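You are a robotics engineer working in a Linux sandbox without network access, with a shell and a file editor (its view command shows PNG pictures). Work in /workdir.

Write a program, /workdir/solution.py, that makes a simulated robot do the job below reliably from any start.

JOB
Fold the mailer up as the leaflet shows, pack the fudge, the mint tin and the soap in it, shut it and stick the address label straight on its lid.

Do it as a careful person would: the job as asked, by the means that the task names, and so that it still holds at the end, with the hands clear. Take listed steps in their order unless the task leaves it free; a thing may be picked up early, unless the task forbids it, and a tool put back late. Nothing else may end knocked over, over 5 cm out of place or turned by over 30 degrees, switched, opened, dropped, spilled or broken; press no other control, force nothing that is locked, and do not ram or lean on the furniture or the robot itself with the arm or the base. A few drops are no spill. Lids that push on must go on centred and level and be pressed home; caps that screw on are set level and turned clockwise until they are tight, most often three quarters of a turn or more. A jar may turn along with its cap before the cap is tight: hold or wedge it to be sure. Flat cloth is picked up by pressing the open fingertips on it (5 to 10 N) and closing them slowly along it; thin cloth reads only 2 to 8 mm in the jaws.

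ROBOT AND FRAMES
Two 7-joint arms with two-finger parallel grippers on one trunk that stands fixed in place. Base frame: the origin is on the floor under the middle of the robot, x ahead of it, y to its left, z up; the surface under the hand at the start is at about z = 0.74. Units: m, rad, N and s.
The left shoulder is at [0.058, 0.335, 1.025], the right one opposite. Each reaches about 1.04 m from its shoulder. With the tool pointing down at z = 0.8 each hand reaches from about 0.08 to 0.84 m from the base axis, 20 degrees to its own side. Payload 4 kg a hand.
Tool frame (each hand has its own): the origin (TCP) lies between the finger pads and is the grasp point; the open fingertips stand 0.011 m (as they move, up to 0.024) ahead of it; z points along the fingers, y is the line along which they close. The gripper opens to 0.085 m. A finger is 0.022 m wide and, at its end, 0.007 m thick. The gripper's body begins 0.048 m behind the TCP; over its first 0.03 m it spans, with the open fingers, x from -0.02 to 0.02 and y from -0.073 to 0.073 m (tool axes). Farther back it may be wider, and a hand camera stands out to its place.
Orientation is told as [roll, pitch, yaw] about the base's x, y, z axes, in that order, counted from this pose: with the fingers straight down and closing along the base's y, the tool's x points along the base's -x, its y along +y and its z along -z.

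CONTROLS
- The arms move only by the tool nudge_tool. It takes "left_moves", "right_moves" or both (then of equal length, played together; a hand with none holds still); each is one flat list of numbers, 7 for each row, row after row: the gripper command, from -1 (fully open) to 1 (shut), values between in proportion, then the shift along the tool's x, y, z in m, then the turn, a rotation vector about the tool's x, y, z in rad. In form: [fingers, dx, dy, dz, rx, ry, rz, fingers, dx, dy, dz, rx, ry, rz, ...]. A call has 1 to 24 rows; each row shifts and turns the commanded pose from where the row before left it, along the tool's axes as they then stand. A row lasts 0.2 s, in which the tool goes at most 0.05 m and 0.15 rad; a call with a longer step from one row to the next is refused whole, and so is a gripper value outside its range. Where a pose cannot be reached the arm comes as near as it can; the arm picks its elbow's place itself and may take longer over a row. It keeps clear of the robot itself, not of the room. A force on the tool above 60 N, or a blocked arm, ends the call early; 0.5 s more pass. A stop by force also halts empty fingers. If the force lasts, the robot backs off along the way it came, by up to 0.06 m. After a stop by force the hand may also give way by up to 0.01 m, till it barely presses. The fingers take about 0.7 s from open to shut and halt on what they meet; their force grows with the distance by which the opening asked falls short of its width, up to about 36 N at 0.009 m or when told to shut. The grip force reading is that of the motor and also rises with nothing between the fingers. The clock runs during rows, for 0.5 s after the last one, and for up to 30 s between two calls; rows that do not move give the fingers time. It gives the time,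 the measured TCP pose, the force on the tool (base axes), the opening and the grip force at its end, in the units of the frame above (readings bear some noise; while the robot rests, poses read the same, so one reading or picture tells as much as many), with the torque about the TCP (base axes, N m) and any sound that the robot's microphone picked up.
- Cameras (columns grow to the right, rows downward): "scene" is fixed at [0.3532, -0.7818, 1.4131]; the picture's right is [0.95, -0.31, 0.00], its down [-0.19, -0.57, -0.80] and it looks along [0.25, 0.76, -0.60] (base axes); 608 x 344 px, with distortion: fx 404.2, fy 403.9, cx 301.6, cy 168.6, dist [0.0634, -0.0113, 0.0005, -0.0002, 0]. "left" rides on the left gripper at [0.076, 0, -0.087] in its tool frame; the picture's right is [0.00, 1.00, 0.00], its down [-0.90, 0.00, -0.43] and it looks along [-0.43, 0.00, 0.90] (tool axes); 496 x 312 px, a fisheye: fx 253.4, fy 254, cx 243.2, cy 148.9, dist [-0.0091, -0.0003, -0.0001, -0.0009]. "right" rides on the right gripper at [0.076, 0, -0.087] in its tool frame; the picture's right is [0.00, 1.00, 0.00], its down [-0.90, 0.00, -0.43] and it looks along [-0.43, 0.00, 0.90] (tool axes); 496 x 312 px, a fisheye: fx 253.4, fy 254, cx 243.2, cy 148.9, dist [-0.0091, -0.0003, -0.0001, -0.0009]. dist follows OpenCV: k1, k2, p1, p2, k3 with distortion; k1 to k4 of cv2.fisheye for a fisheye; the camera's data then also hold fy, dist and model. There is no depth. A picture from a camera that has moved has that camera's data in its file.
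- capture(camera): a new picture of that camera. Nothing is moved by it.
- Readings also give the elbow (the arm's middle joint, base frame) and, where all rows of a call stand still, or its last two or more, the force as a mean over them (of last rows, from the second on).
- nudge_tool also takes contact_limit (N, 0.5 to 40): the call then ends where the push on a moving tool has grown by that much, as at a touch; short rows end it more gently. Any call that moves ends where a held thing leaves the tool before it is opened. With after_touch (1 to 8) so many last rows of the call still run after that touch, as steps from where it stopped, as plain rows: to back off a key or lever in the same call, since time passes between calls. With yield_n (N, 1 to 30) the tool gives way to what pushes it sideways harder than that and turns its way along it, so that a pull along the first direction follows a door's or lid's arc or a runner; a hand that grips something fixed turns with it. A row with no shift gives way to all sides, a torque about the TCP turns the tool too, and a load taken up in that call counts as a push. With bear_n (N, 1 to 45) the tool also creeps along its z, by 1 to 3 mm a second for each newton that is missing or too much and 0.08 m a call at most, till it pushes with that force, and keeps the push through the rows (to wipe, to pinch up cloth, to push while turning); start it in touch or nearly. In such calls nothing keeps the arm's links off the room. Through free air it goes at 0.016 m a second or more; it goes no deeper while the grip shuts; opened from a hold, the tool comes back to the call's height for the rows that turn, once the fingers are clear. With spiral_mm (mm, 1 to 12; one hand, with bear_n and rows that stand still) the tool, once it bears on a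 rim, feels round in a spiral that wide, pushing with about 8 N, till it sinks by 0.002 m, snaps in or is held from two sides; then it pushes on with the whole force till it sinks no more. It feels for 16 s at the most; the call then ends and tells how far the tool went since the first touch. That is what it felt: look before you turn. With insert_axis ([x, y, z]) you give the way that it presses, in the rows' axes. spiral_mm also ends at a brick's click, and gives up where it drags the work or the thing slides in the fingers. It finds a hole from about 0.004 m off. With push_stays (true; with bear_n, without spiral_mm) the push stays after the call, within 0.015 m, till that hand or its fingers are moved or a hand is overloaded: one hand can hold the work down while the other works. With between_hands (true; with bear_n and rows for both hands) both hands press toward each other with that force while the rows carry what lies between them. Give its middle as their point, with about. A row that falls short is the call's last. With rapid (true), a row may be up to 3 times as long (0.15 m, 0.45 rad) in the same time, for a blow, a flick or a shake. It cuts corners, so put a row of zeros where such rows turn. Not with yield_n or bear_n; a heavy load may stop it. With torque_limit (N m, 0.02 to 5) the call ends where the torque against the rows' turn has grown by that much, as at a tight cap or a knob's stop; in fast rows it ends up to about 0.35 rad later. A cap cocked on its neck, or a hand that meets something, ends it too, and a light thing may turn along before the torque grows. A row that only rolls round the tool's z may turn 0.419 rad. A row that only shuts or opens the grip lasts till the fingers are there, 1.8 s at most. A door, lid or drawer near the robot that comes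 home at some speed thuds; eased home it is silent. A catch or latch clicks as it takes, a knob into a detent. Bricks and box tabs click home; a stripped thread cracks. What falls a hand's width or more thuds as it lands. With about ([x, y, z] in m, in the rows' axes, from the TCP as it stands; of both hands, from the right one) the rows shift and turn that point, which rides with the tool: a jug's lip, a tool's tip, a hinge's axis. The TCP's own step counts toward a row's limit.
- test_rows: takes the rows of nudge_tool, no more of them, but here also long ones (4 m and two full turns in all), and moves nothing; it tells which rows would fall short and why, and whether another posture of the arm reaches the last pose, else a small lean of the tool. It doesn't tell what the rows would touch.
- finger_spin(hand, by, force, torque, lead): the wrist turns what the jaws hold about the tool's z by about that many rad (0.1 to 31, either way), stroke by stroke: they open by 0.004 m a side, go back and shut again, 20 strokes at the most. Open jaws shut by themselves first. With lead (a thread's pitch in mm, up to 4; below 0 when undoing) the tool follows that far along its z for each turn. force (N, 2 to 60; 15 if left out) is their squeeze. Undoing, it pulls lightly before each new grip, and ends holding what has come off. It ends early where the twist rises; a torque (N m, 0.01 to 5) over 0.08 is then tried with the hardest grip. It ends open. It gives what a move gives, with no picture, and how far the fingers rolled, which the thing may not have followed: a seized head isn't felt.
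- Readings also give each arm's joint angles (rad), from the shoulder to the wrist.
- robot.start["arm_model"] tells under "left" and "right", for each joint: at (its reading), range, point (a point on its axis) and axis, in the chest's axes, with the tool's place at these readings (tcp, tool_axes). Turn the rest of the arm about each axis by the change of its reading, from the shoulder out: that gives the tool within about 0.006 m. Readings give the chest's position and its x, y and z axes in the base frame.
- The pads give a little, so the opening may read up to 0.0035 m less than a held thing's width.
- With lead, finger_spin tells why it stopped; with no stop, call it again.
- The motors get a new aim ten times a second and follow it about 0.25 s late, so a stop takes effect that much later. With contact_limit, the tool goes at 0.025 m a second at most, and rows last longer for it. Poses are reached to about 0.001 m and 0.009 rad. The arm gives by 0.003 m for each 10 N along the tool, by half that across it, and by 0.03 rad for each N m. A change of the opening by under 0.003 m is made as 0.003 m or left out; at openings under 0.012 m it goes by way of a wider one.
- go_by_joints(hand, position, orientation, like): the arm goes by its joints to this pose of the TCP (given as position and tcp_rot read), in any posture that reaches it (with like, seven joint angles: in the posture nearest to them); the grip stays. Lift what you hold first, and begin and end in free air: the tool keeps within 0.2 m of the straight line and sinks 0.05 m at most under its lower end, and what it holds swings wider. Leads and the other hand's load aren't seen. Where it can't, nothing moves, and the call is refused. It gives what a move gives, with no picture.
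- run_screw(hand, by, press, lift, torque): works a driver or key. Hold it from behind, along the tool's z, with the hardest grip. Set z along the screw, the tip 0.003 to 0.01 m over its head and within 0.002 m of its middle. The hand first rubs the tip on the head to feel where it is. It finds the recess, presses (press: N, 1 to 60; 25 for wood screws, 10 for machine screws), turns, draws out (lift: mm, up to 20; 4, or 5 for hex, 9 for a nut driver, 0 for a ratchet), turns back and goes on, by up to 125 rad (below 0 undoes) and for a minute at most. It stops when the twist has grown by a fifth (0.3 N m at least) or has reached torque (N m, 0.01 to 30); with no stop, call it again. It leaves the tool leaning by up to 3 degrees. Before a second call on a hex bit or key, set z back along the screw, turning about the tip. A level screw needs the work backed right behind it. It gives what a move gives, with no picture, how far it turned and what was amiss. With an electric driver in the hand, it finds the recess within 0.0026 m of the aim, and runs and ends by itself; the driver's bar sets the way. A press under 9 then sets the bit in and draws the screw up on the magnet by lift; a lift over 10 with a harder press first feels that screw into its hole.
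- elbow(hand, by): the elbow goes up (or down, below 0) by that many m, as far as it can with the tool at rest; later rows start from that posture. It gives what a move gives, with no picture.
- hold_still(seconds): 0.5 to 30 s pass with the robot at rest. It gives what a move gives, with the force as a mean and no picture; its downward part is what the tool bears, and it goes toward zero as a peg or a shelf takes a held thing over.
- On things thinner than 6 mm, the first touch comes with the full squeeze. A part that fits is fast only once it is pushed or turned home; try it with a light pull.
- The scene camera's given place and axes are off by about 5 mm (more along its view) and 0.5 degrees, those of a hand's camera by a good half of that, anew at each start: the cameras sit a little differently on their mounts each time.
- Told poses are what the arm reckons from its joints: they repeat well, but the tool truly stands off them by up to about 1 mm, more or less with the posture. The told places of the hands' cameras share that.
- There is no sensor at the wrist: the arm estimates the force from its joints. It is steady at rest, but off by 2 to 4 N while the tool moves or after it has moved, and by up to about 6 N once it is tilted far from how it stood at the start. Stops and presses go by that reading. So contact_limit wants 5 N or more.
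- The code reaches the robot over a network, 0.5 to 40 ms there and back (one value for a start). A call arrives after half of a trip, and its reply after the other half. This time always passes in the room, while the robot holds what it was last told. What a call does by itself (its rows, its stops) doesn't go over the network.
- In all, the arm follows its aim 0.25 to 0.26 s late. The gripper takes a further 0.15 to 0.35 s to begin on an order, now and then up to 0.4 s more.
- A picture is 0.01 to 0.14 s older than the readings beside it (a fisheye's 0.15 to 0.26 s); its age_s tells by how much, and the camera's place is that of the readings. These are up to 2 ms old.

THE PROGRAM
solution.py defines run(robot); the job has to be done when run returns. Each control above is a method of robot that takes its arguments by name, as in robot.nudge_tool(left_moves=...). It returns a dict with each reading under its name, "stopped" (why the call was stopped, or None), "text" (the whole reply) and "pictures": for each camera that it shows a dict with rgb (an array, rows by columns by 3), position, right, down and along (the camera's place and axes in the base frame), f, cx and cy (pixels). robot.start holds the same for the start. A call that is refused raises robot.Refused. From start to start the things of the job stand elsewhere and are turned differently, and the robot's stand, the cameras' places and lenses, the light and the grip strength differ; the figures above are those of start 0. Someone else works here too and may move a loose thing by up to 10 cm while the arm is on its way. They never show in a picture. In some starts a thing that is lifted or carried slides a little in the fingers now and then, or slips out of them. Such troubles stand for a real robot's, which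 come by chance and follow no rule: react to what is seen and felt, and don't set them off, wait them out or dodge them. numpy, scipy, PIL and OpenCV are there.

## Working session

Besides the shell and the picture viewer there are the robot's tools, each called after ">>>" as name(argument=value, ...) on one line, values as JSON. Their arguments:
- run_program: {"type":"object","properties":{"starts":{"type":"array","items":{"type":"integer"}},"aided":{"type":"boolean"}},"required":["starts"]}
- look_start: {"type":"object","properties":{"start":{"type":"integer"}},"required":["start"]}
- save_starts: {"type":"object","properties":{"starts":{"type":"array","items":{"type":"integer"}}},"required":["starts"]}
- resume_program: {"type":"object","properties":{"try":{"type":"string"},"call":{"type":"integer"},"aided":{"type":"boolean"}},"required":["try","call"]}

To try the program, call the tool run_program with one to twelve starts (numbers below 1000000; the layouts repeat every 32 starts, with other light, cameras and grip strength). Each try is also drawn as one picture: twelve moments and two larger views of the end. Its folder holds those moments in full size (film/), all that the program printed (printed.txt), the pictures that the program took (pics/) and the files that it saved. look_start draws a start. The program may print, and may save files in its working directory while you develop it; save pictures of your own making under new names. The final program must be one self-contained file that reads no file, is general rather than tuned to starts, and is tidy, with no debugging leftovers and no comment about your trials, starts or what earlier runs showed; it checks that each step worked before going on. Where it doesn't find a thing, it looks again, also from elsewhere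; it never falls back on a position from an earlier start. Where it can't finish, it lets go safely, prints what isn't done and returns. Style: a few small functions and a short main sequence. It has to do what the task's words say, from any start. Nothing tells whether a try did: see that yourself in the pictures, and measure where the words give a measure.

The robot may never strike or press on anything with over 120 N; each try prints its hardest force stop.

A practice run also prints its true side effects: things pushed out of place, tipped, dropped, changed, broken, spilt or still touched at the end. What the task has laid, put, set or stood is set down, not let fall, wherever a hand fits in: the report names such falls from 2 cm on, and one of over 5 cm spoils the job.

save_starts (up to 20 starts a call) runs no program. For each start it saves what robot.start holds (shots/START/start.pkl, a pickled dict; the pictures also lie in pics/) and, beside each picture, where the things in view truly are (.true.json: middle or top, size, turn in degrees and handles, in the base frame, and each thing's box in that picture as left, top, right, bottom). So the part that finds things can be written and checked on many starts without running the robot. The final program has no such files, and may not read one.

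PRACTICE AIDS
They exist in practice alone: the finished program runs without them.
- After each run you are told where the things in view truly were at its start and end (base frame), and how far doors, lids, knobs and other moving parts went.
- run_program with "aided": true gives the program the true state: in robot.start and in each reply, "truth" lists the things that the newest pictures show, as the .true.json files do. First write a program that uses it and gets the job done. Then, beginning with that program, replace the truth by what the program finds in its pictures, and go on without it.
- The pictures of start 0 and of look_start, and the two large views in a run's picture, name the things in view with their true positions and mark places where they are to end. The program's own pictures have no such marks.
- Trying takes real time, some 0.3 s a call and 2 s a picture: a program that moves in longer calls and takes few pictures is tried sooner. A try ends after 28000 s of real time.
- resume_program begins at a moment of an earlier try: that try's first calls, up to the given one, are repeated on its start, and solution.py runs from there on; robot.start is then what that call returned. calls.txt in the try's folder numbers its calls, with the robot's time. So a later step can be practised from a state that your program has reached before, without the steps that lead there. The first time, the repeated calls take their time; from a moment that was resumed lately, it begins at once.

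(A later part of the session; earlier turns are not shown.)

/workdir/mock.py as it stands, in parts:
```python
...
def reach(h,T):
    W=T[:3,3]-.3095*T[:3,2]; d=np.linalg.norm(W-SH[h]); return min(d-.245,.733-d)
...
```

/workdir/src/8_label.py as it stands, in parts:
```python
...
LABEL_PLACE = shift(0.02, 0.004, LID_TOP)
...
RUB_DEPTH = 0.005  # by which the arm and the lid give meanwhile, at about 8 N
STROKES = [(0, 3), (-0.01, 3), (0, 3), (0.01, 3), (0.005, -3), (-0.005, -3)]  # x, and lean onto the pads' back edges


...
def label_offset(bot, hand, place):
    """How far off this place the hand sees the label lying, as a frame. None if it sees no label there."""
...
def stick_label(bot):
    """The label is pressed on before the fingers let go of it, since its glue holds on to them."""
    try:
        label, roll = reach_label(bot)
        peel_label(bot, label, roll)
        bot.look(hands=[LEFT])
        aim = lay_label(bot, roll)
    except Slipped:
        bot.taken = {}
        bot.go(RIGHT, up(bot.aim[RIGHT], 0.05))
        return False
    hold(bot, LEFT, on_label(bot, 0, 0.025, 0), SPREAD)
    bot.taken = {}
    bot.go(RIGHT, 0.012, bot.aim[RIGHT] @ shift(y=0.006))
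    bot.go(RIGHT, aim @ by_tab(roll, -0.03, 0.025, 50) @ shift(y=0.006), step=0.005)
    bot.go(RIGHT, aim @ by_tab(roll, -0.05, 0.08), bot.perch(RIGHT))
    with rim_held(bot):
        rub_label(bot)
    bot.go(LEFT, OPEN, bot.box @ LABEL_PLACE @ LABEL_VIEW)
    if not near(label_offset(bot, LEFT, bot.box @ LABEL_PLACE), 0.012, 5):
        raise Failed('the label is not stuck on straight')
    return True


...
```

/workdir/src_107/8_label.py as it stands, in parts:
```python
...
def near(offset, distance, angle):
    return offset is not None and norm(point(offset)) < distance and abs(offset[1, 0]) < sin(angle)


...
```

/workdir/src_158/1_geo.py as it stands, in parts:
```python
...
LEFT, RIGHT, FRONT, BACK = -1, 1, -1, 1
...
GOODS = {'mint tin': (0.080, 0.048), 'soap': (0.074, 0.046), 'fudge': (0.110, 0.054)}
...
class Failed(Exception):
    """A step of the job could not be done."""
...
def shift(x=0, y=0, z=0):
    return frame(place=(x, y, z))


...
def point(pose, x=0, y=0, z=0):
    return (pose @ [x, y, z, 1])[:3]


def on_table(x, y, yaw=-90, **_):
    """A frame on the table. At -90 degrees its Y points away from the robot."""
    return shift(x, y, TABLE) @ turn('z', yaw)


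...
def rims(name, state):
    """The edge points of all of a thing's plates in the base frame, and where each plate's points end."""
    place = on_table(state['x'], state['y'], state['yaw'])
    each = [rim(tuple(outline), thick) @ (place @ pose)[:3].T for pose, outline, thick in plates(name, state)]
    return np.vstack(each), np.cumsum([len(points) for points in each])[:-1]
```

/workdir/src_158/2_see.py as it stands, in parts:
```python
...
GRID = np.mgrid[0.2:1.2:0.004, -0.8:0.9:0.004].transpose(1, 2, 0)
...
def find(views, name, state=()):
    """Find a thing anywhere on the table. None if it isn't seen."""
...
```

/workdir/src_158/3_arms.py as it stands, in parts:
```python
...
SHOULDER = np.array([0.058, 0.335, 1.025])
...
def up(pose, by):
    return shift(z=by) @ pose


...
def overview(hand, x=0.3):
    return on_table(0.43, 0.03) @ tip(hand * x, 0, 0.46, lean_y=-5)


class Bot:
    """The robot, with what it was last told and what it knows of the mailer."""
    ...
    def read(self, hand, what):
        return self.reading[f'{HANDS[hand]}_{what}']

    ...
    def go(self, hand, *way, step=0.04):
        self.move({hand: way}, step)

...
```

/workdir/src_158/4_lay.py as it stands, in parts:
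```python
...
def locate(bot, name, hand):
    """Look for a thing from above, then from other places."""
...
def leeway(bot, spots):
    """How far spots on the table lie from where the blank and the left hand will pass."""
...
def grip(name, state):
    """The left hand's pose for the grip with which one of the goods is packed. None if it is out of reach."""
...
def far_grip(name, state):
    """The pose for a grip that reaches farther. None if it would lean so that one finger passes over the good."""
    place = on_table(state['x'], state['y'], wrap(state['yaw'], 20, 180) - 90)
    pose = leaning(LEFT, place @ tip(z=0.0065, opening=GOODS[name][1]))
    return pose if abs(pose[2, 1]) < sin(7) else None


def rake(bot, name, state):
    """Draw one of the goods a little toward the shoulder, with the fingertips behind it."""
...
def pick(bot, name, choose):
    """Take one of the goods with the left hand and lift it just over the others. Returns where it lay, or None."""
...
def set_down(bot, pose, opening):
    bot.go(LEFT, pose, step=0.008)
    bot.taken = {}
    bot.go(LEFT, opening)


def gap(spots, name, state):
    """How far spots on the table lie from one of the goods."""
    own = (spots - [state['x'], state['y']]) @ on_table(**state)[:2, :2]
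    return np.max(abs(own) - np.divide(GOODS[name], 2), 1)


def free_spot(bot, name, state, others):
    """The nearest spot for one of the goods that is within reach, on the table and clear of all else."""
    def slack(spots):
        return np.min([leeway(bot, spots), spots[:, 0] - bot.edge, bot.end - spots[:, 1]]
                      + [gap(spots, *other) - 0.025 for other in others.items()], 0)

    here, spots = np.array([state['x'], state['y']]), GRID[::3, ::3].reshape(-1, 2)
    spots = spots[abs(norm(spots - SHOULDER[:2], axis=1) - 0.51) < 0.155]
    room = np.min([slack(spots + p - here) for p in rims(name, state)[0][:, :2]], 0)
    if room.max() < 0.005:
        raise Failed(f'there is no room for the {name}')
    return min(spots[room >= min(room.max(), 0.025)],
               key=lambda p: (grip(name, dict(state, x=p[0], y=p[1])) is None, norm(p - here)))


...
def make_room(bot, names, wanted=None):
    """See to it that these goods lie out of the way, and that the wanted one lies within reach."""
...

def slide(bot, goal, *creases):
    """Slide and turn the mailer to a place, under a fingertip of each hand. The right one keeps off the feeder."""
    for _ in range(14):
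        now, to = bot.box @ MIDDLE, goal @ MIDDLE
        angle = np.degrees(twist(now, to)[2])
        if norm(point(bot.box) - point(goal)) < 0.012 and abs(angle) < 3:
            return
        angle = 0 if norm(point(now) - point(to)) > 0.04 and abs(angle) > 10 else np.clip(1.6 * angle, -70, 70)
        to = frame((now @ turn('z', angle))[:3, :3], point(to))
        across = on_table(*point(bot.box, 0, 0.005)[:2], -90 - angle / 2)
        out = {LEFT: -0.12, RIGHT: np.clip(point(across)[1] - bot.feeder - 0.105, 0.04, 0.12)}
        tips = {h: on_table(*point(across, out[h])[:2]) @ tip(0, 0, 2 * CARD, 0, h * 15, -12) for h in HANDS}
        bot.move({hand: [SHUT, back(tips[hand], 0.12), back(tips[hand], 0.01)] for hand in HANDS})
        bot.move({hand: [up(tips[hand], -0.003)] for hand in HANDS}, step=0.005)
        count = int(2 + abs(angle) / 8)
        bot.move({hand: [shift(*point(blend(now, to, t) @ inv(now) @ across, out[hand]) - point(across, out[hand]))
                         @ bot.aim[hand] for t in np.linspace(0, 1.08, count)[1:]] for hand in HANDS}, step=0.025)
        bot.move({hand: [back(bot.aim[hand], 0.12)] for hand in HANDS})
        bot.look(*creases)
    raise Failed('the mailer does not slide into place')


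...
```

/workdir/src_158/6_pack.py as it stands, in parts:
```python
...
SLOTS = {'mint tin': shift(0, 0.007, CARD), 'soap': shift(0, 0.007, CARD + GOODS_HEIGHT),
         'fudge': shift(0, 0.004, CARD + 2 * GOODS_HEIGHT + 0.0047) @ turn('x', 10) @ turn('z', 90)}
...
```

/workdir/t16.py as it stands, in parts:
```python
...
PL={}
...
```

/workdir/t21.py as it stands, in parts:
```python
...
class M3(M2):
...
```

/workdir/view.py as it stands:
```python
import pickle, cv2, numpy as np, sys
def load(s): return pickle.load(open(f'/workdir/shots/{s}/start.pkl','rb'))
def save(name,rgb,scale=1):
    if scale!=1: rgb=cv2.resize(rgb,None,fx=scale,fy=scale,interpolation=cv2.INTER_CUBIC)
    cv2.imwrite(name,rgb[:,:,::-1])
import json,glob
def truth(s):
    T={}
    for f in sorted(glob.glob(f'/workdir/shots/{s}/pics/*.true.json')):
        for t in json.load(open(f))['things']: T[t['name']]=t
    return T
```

View /workdir/runs/163_start415/film.png

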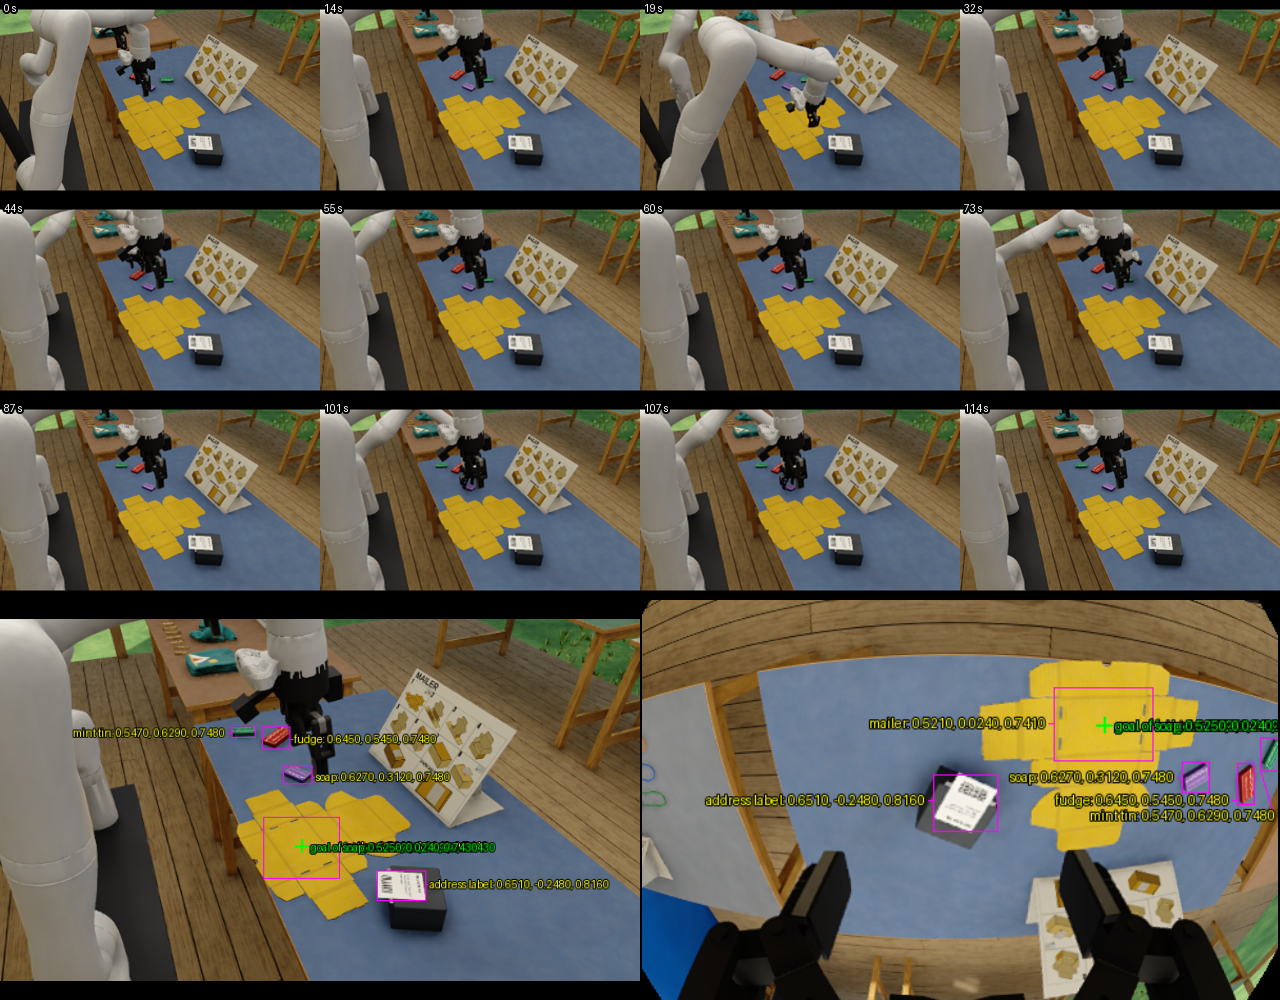

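```bash
cd /workdir && cat t22.py; grep -n "GOODS\b.*=\|^GRID\|GOODS_HEIGHT =" src/*.py; grep -n -A12 "^def rims" src/*.py; for d in runs/158_start415 runs/084_start319 runs/122_start319; do grep -E "plan|goods" $d/log.txt | head -5 | cut -c1-200; done
```

```text
"""planning of room for the goods under crossed extremes (no IK)"""
from t21 import *
from t16 import PL
def goods(a):
    s,j=a; rng=np.random.default_rng(s+100*j); T=truth(s)
    W={n:dict(x=T[n]['centre'][0],y=T[n]['centre'][1],yaw=rng.uniform(0,180),agreement=1) for n in GOODS}
    r=M3(); r.F=np.eye(4); r.gap={}; b=Bot(r); b.packing_place=on_table(.53,.02); b.go=lambda *a,**k:None; m=T['mailer']; b.mailer=dict(x=m['centre'][0],y=m['centre'][1],yaw=m['yaw']); b.views=lambda *h:[]; ev=[]
    b.edge,b.end,room,_,y=PL[s]; y=(y,.15,.18,.21)[j]
    b.flat_place=on_table(min(max(0.49, b.edge + 0.07), room),y,-91.5+50*y); b.place=on_table(.515,y,-91.5+50*y)
    off.find=lambda v,n:dict(W[n]); off.track=lambda v,n,s:dict(W[n])
    def pick2(b,n,c): b.n=n; return pick(b,n,c)
    def set2(b,pose,o):
        d=point(pose)-point(b.taken[LEFT]); W[b.n]['x']+=d[0]; W[b.n]['y']+=d[1]; set_down(b,pose,o); ev.append(b.n[0])
    def rake2(b,n,st):
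        p=np.array([st['x'],st['y']]); d=(p-SHOULDER[:2]); p-=d/norm(d)*.05; W[n].update(x=p[0],y=p[1]); ev.append('R'+n[0])
    off.pick,off.set_down,off.rake=pick2,set2,rake2
    try:
        make_room(b,GOODS); b.mailer={'x':.53,'y':.02,'yaw':-90,('top',RIGHT):90}
        for i,n in enumerate(SLOTS): ev.append('|'); make_room(b,list(SLOTS)[i:],n)
        if j==0 and ev[-3:]!=['|']*3 or len(ev)>8: return f'{s} y={y} ok {ev}'
    except Failed as e: return f'{s} y={y} {PL[s]} {ev} {e}'
if __name__=='__main__':
    P=np.array([PL[s] for s in sorted(PL)]); print(len(P),'min',P.min(0),'max',P.max(0)); print(np.sort(P[:,1])); print(np.corrcoef(P.T)[1])
    for o in multiprocessing.Pool(2).imap(goods,[(s,j) for j in range(4) for s in PL]):
        if o: print(o)
src/1_geo.py:21:GOODS = {'mint tin': (0.080, 0.048), 'soap': (0.074, 0.046), 'fudge': (0.110, 0.054)}
src/1_geo.py:22:GOODS_HEIGHT = 0.016
src/2_see.py:116:GRID = np.mgrid[0.2:1.2:0.004, -0.8:0.9:0.004].transpose(1, 2, 0)
src/1_geo.py:144:def rims(name, state):
src/1_geo.py-145-    """The edge points of all of a thing's plates in the base frame, and where each plate's points end."""
src/1_geo.py-146-    place = on_table(state['x'], state['y'], state['yaw'])
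src/1_geo.py-147-    each = [rim(tuple(outline), thick) @ (place @ pose)[:3].T for pose, outline, thick in plates(name, state)]
src/1_geo.py-148-    return np.vstack(each), np.cumsum([len(points) for points in each])[:-1]
src/1_geo.py-149-
   plan [ 408.   736.   574.7 -182.2  192.8]
   goods {mint tin:{x:0.7646 y:0.3444 yaw:-19.13 agreement:1} soap:{x:0.6274 y:0.3121 yaw:-58.86 agreement:1} fudge:{x:0.6094 y:0.4714 yaw:-144.7 agreement:1}}
   goods {mint tin:{x:0.7647 y:0.3447 yaw:-18.69 agreement:1} soap:{x:0.6275 y:0.3123 yaw:-58.44 agreement:1} fudge:{x:0.6443 y:0.5441 yaw:-144.2 agreement:1}}
   goods {mint tin:{x:0.5822 y:0.651 yaw:-18.08 agreement:1} soap:{x:0.6275 y:0.3125 yaw:-58.37 agreement:1} fudge:{x:0.6438 y:0.5447 yaw:-144.6 agreement:1}}
   goods {mint tin:{x:0.5821 y:0.6511 yaw:-18.42 agreement:1} soap:{x:0.4643 y:0.5935 yaw:-58.79 agreement:1} fudge:{x:0.6445 y:0.5442 yaw:-144.6 agreement:1}}
   plan [ 408.   736.   574.3 -184.2  190.8]
   goods {mint tin:{x:0.765 y:0.3439 yaw:-19.7 agreement:1} soap:{x:0.628 y:0.3113 yaw:-58 agreement:1} fudge:{x:0.6095 y:0.4704 yaw:-144.7 agreement:1}}
   goods {mint tin:{x:0.7649 y:0.3432 yaw:-18.8 agreement:1} soap:{x:0.6277 y:0.3111 yaw:-58.4 agreement:1} fudge:{x:0.6325 y:0.5329 yaw:-144.4 agreement:1}}
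   goods {mint tin:{x:0.5214 y:0.5744 yaw:-17.52 agreement:1} soap:{x:0.6277 y:0.3112 yaw:-58.25 agreement:1} fudge:{x:0.6327 y:0.5329 yaw:-144 agreement:1}}
   goods {mint tin:{x:0.5215 y:0.5743 yaw:-17.36 agreement:1} soap:{x:0.6291 y:0.6629 yaw:-59.25 agreement:1} fudge:{x:0.6324 y:0.5327 yaw:-144 agreement:1}}
   plan [ 408.   736.   574.5 -184.1  190.9]
   goods {mint tin:{x:0.7648 y:0.3436 yaw:-18.82 agreement:1} soap:{x:0.6275 y:0.3113 yaw:-58.62 agreement:1} fudge:{x:0.6094 y:0.4706 yaw:-144.8 agreement:1}}
   goods {mint tin:{x:0.7654 y:0.3438 yaw:-19.88 agreement:1} soap:{x:0.6279 y:0.3112 yaw:-58.43 agreement:1} fudge:{x:0.6788 y:0.4051 yaw:-142.6 agreement:1}}
   goods {mint tin:{x:0.7648 y:0.3433 yaw:-18.64 agreement:1} soap:{x:0.6274 y:0.311 yaw:-58.31 agreement:1} fudge:{x:0.6792 y:0.5333 yaw:-142.5 agreement:1}}
   goods {mint tin:{x:0.58 y:0.614 yaw:-18.48 agreement:1} soap:{x:0.6276 y:0.3111 yaw:-58.36 agreement:1} fudge:{x:0.6792 y:0.5337 yaw:-142.5 agreement:1}}
```

```bash
cd /workdir && cat off.py | head -20; nproc; cat > t26.py <<'EOF'
"""room for the goods: real layouts with noise and a random shove; crossed extremes"""
from t21 import *
from t16 import PL
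import time, collections
def goods(a):
    s,j,k=a; rng=np.random.default_rng(s+100*j+1000*k); T=truth(s)
    W={n:dict(x=T[n]['centre'][0],y=T[n]['centre'][1],yaw=T[n]['yaw'] if j==0 else rng.uniform(0,180),agreement=1) for n in GOODS}
    r=M3(); r.F=np.eye(4); r.gap={}; b=Bot(r); b.packing_place=on_table(.53,.02); b.go=lambda *a,**k:None; m=T['mailer']; b.mailer=dict(x=m['centre'][0],y=m['centre'][1],yaw=m['yaw']); b.views=lambda *h:[]; ev=[]
    b.edge,b.end,room,_,y=PL[s]; y=(y,.15,.18,.21)[j]+rng.normal(0,.003); b.end+=rng.normal(0,.003)
    b.flat_place=on_table(min(max(0.49, b.edge + 0.07), room),y,-91.5+50*y); b.place=on_table(.515,y,-91.5+50*y)
    def see(n): return dict(W[n],x=W[n]['x']+rng.normal(0,.0007),y=W[n]['y']+rng.normal(0,.0007),yaw=W[n]['yaw']+rng.normal(0,.6))
    off.find=lambda v,n:see(n); off.track=lambda v,n,s:see(n); off.squeeze=lambda b,n:True
    def pick2(b,n,c): b.n=n; return pick(b,n,c)
    def set2(b,pose,o):
        d=point(pose)-point(b.taken[LEFT]); W[b.n]['x']+=d[0]; W[b.n]['y']+=d[1]; set_down(b,pose,o); ev.append(b.n[0])
    def rake2(b,n,st):
        p=np.array([st['x'],st['y']]); d=(p-SHOULDER[:2]); p-=d/norm(d)*.05; W[n].update(x=p[0],y=p[1]); ev.append('R'+n[0])
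    off.pick,off.set_down,off.rake=pick2,set2,rake2; t=time.process_time()
    try:
        make_room(b,GOODS); b.mailer={'x':.53,'y':.02,'yaw':-90,('top',RIGHT):90}
        for i,n in enumerate(SLOTS): make_room(b,list(SLOTS)[i:],n)
        return s,j,None,len(ev),time.process_time()-t
    except Failed as e: return s,j,str(e),len(ev),time.process_time()-t
if __name__=='__main__':
    tight=sorted(PL,key=lambda s:PL[s][1]-PL[s][4])[:5]; print([(s,round(PL[s][1]-PL[s][4],3)) for s in tight])
    R=multiprocessing.Pool(2).map(goods,[(s,0,k) for s in PL for k in range(25 if s in tight else 2)]+[(s,j,0) for j in (1,2,3) for s in PL],1)
    for j in range(4):
        Q=[r for r in R if r[1]==j]; print(j,len(Q),'fail',collections.Counter((r[0],r[2][:16]) for r in Q if r[2]),'moves',max(r[3] for r in Q),'time',round(max(r[4] for r in Q),1))
EOF
time python3 t26.py 2>&1 | tail -8 | cut -c1-600
```

```text
"""offline helpers"""
import glob,pickle,time,sys,builtins
builtins.log=lambda *a:None
from view import load,truth,save
exec(''.join(open(f).read() for f in sorted(glob.glob('/workdir/src/[0-9]_*.py'))))
np.set_printoptions(precision=2,suppress=True,linewidth=200)
def overlay(v,name,st,col=(255,0,0),im=None):
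    im=cv2.resize(v.picture['rgb'],None,fx=ZOOM,fy=ZOOM,interpolation=cv2.INTER_CUBIC) if im is None else im
    m=v.draw(*rims(name,st)); im[(m>0)&(cv2.erode(m,np.ones((3,3)))==0)]=col
    return im
def grid(ims,n,f='v/a.png',scale=1):
    ims=list(ims)
    while len(ims)%n: ims.append(ims[0]*0)
    im=np.vstack([np.hstack(ims[i:i+n]) for i in range(0,len(ims),n)])
    if scale!=1: im=cv2.resize(im,None,fx=scale,fy=scale,interpolation=cv2.INTER_AREA)
    save('/workdir/'+f,im)
CAL={(k,h,i):s for k,s in (('offset',0.003),('tilt',0.4)) for h in HANDS for i in range(3)}
2
[(22, np.float64(0.502)), (29, np.float64(0.544)), (31, np.float64(0.545)), (19, np.float64(0.558)), (13, np.float64(0.558))]
0 179 fail Counter({(31, 'there is no room'): 1}) moves 3 time 0.6
1 32 fail Counter({(19, 'there is no room'): 1}) moves 6 time 0.6
2 32 fail Counter({(6, 'there is no room'): 1, (0, 'there is no room'): 1, (19, 'there is no room'): 1, (22, 'there is no room'): 1, (12, 'there is no room'): 1, (13, 'there is no room'): 1, (14, 'there is no room'): 1, (15, 'there is no room'): 1, (30, 'there is no room'): 1}) moves 4 time 0.6
3 32 fail Counter({(6, 'there is no room'): 1, (0, 'there is no room'): 1, (19, 'there is no room'): 1, (22, 'there is no room'): 1, (5, 'there is no room'): 1, (9, 'there is no room'): 1, (12, 'there is no room'): 1, (13, 'there is no room'): 1, (14, 'there is no room'): 1, (15, 'there is no room'): 1, (21, 'there is no room'): 1, (26, 'there is no room'): 1, (28, 'there is no room'): 1, (30, 'there is no room'): 1}) moves 4 time 0.6
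real	1m2.845s
user	2m1.751s
sys	0m0.312s
```

```bash
cd /workdir && python3 - <<'EOF'
p='src/4_lay.py'; s=open(p).read()
a=s.index('def free_spot'); b=s.index('def slide')
s=s[:a]+'''def in_the_way(bot, goods):
    return [name for name, state in goods.items() if leeway(bot, rims(name, state)[0][:, :2]).min() < 0]


def free_spot(bot, name, goods, margin):
    """The nearest spot for one of the goods that is within reach, on the table and clear of all else by this margin,
    and that leaves such spots for the others that are in the way. None if there is none."""
    def slack(spots):
        return np.min([leeway(bot, spots), spots[:, 0] - bot.edge, bot.end - spots[:, 1]]
                      + [gap(spots, other, goods[other]) - 0.025 for other in goods if other != name], 0)

    state, spots = goods[name], GRID[::3, ::3].reshape(-1, 2)
    here, spots = np.array([state['x'], state['y']]), spots[abs(norm(spots - SHOULDER[:2], axis=1) - 0.51) < 0.155]
    for p in rims(name, state)[0][:, :2]:
        spots = spots[slack(spots + p - here) > margin]
    for x, y in sorted(spots, key=lambda p: (grip(name, dict(state, x=p[0], y=p[1])) is None, norm(p - here))):
        after = {**goods, name: dict(state, x=x, y=y)}
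        if all(free_spot(bot, other, after, margin) for other in in_the_way(bot, after)[:1]):
            return x, y
    return None


def put_aside(bot, name, goods):
    with contextlib.suppress(Slipped):
        state = pick(bot, name, far_grip)
        if not state:
            return
        spots = (free_spot(bot, name, {**goods, name: state}, margin) for margin in (0.025, 0.017, 0.01, 0.003))
        spot = next(filter(None, spots), None)
        if not spot:
            raise Failed(f'there is no room for the {name}')
        there = shift(spot[0] - state['x'], spot[1] - state['y']) @ bot.taken[LEFT]
        bot.go(LEFT, up(there, 0.019), step=0.025)
        set_down(bot, there, GOODS[name][1] + 0.018)
    bot.go(LEFT, up(bot.aim[LEFT], 0.1))


def make_room(bot, names, wanted=None):
    """See to it that these goods lie out of the way, and that the wanted one lies within reach."""
    for _ in range(16):
        bot.go(LEFT, overview(LEFT))
        views = bot.views(LEFT)
        goods = {name: find(views, name) or locate(bot, name, LEFT) for name in names}
        log('   goods', goods)  # DEV
        amiss = in_the_way(bot, goods) + [name for name in goods if name == wanted and grip(name, goods[name]) is None]
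        if not amiss:
            return
        name = max(amiss, key=lambda name: goods[name]['y'])
        if far_grip(name, goods[name]) is None:
            rake(bot, name, goods[name])
        else:
            put_aside(bot, name, goods)


'''+s[b:]
open(p,'w').write(s)
EOF
time timeout 560 python3 t26.py 2>&1 | tail -8 | cut -c1-600
```

```text
[(22, np.float64(0.502)), (29, np.float64(0.544)), (31, np.float64(0.545)), (19, np.float64(0.558)), (13, np.float64(0.558))]
0 179 fail Counter() moves 3 time 1.9
1 32 fail Counter() moves 5 time 43.0
2 32 fail Counter({(19, 'there is no room'): 1, (22, 'there is no room'): 1}) moves 4 time 17.9
3 32 fail Counter({(19, 'there is no room'): 1, (22, 'there is no room'): 1, (13, 'there is no room'): 1, (15, 'there is no room'): 1}) moves 4 time 29.1
real	4m50.147s
user	9m18.951s
sys	0m0.184s
```

```bash
cd /workdir && python3 - <<'EOF'
p='src/4_lay.py'; s=open(p).read()
old='''            put_aside(bot, name, goods)


def slide'''
assert old in s
s=s.replace(old,'''            put_aside(bot, name, goods)
    raise Failed('the goods are in the way')


def slide''')
open(p,'w').write(s)
p='src/8_label.py'; s=open(p).read()
old='''STROKES = [(0, 3), (-0.01, 3), (0, 3), (0.01, 3), (0.005, -3), (-0.005, -3)]  # x, and lean onto the pads' back edges
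'''
assert old in s
s=s.replace(old,'''STROKES = [(0, 3), (-0.01, 3), (0, 3), (0.01, 3), (0.005, -3), (-0.005, -3)]  # x, and the wrist's lean to the back
''')
old='''    if not near(label_offset(bot, LEFT, bot.box @ LABEL_PLACE), 0.012, 5):
        raise Failed('the label is not stuck on straight')
'''
assert old in s
s=s.replace(old,'''    offset = label_offset(bot, LEFT, bot.box @ LABEL_PLACE)
    if not near(offset, 0.015, 5) or abs(point(LABEL_PLACE @ offset)[1]) > 0.01:
        raise Failed('the label does not lie straight and wholly on the lid')
''')
open(p,'w').write(s)
EOF
./mk2 final; python3 chk.py; python3 -m py_compile solution.py; awk 'length>120' solution.py | wc -l; diff final_123.py solution.py; cp -r src src_164; cp solution.py final_164.py; md5sum final_164.py
```

```text
1256 lines
undefined set() unused {'run'}
0
639,640c639,645
< def free_spot(bot, name, state, others):
<     """The nearest spot for one of the goods that is within reach, on the table and clear of all else."""
---
> def in_the_way(bot, goods):
>     return [name for name, state in goods.items() if leeway(bot, rims(name, state)[0][:, :2]).min() < 0]
> 
> 
> def free_spot(bot, name, goods, margin):
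>     """The nearest spot for one of the goods that is within reach, on the table and clear of all else by this margin,
>     and that leaves such spots for the others that are in the way. None if there is none."""
643c648
<                       + [gap(spots, *other) - 0.025 for other in others.items()], 0)
---
>                       + [gap(spots, other, goods[other]) - 0.025 for other in goods if other != name], 0)
645,651c650,658
<     here, spots = np.array([state['x'], state['y']]), GRID[::3, ::3].reshape(-1, 2)
<     spots = spots[abs(norm(spots - SHOULDER[:2], axis=1) - 0.51) < 0.155]
<     room = np.min([slack(spots + p - here) for p in rims(name, state)[0][:, :2]], 0)
<     if room.max() < 0.005:
<         raise Failed(f'there is no room for the {name}')
<     return min(spots[room >= min(room.max(), 0.025)],
<                key=lambda p: (grip(name, dict(state, x=p[0], y=p[1])) is None, norm(p - here)))
---
>     state, spots = goods[name], GRID[::3, ::3].reshape(-1, 2)
>     here, spots = np.array([state['x'], state['y']]), spots[abs(norm(spots - SHOULDER[:2], axis=1) - 0.51) < 0.155]
>     for p in rims(name, state)[0][:, :2]:
>         spots = spots[slack(spots + p - here) > margin]
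>     for x, y in sorted(spots, key=lambda p: (grip(name, dict(state, x=p[0], y=p[1])) is None, norm(p - here))):
>         after = {**goods, name: dict(state, x=x, y=y)}
>         if all(free_spot(bot, other, after, margin) for other in in_the_way(bot, after)[:1]):
>             return x, y
>     return None
654c661
< def put_aside(bot, name, others):
---
> def put_aside(bot, name, goods):
659,660c666,670
<         x, y = free_spot(bot, name, state, others)
<         there = shift(x - state['x'], y - state['y']) @ bot.taken[LEFT]
---
>         spots = (free_spot(bot, name, {**goods, name: state}, margin) for margin in (0.025, 0.017, 0.01, 0.003))
>         spot = next(filter(None, spots), None)
>         if not spot:
>             raise Failed(f'there is no room for the {name}')
>         there = shift(spot[0] - state['x'], spot[1] - state['y']) @ bot.taken[LEFT]
672,673c682
<         amiss = [name for name, state in goods.items()
<                  if leeway(bot, rims(name, state)[0][:, :2]).min() < 0 or name == wanted and grip(name, state) is None]
---
>         amiss = in_the_way(bot, goods) + [name for name in goods if name == wanted and grip(name, goods[name]) is None]
677,679c686,687
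<         state = goods.pop(name)
<         if far_grip(name, state) is None:
<             rake(bot, name, state)
---
>         if far_grip(name, goods[name]) is None:
>             rake(bot, name, goods[name])
1108a1117
> STROKES = [(0, 3), (-0.01, 3), (0, 3), (0.01, 3), (0.005, -3), (-0.005, -3)]  # x, and the wrist's lean to the back
1177c1186
< def on_label(bot, x, y, z):
---
> def on_label(bot, x, y, z, lean=3):
1179c1188
<     return bot.box @ LABEL_PLACE @ turn('x', 2) @ tip(x, y, z, 180, 0, 3, SPREAD)
---
>     return bot.box @ LABEL_PLACE @ turn('x', 2) @ tip(x, y, z, 180, 0, lean, SPREAD)
1184,1186c1193,1195
<     for x in (0, -0.011, 0.011):
<         bot.go(LEFT, on_label(bot, x, 0.03, 0.015), step=0.01)
<         bot.go(LEFT, *(on_label(bot, x, y, -RUB_DEPTH) for y in (0.03, -0.04, 0)), step=0.006)
---
>     for x, lean in STROKES:
>         bot.go(LEFT, on_label(bot, x, 0.03, 0.015, lean), step=0.01)
>         bot.go(LEFT, *(on_label(bot, x, y, -RUB_DEPTH, lean) for y in (0.03, -0.04, 0)), step=0.006)
1188c1197
<         bot.go(LEFT, on_label(bot, x, 0, 0.015), step=0.01)
---
>         bot.go(LEFT, on_label(bot, x, 0, 0.015, lean), step=0.01)
1212,1213c1221,1223
<     if not near(label_offset(bot, LEFT, bot.box @ LABEL_PLACE), 0.012, 5):
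<         raise Failed('the label is not stuck on straight')
---
>     offset = label_offset(bot, LEFT, bot.box @ LABEL_PLACE)
>     if not near(offset, 0.015, 5) or abs(point(LABEL_PLACE @ offset)[1]) > 0.01:
>         raise Failed('the label does not lie straight and wholly on the lid')
1d9ffabdaa8df1e0e7047bf58b495141  final_164.py
```

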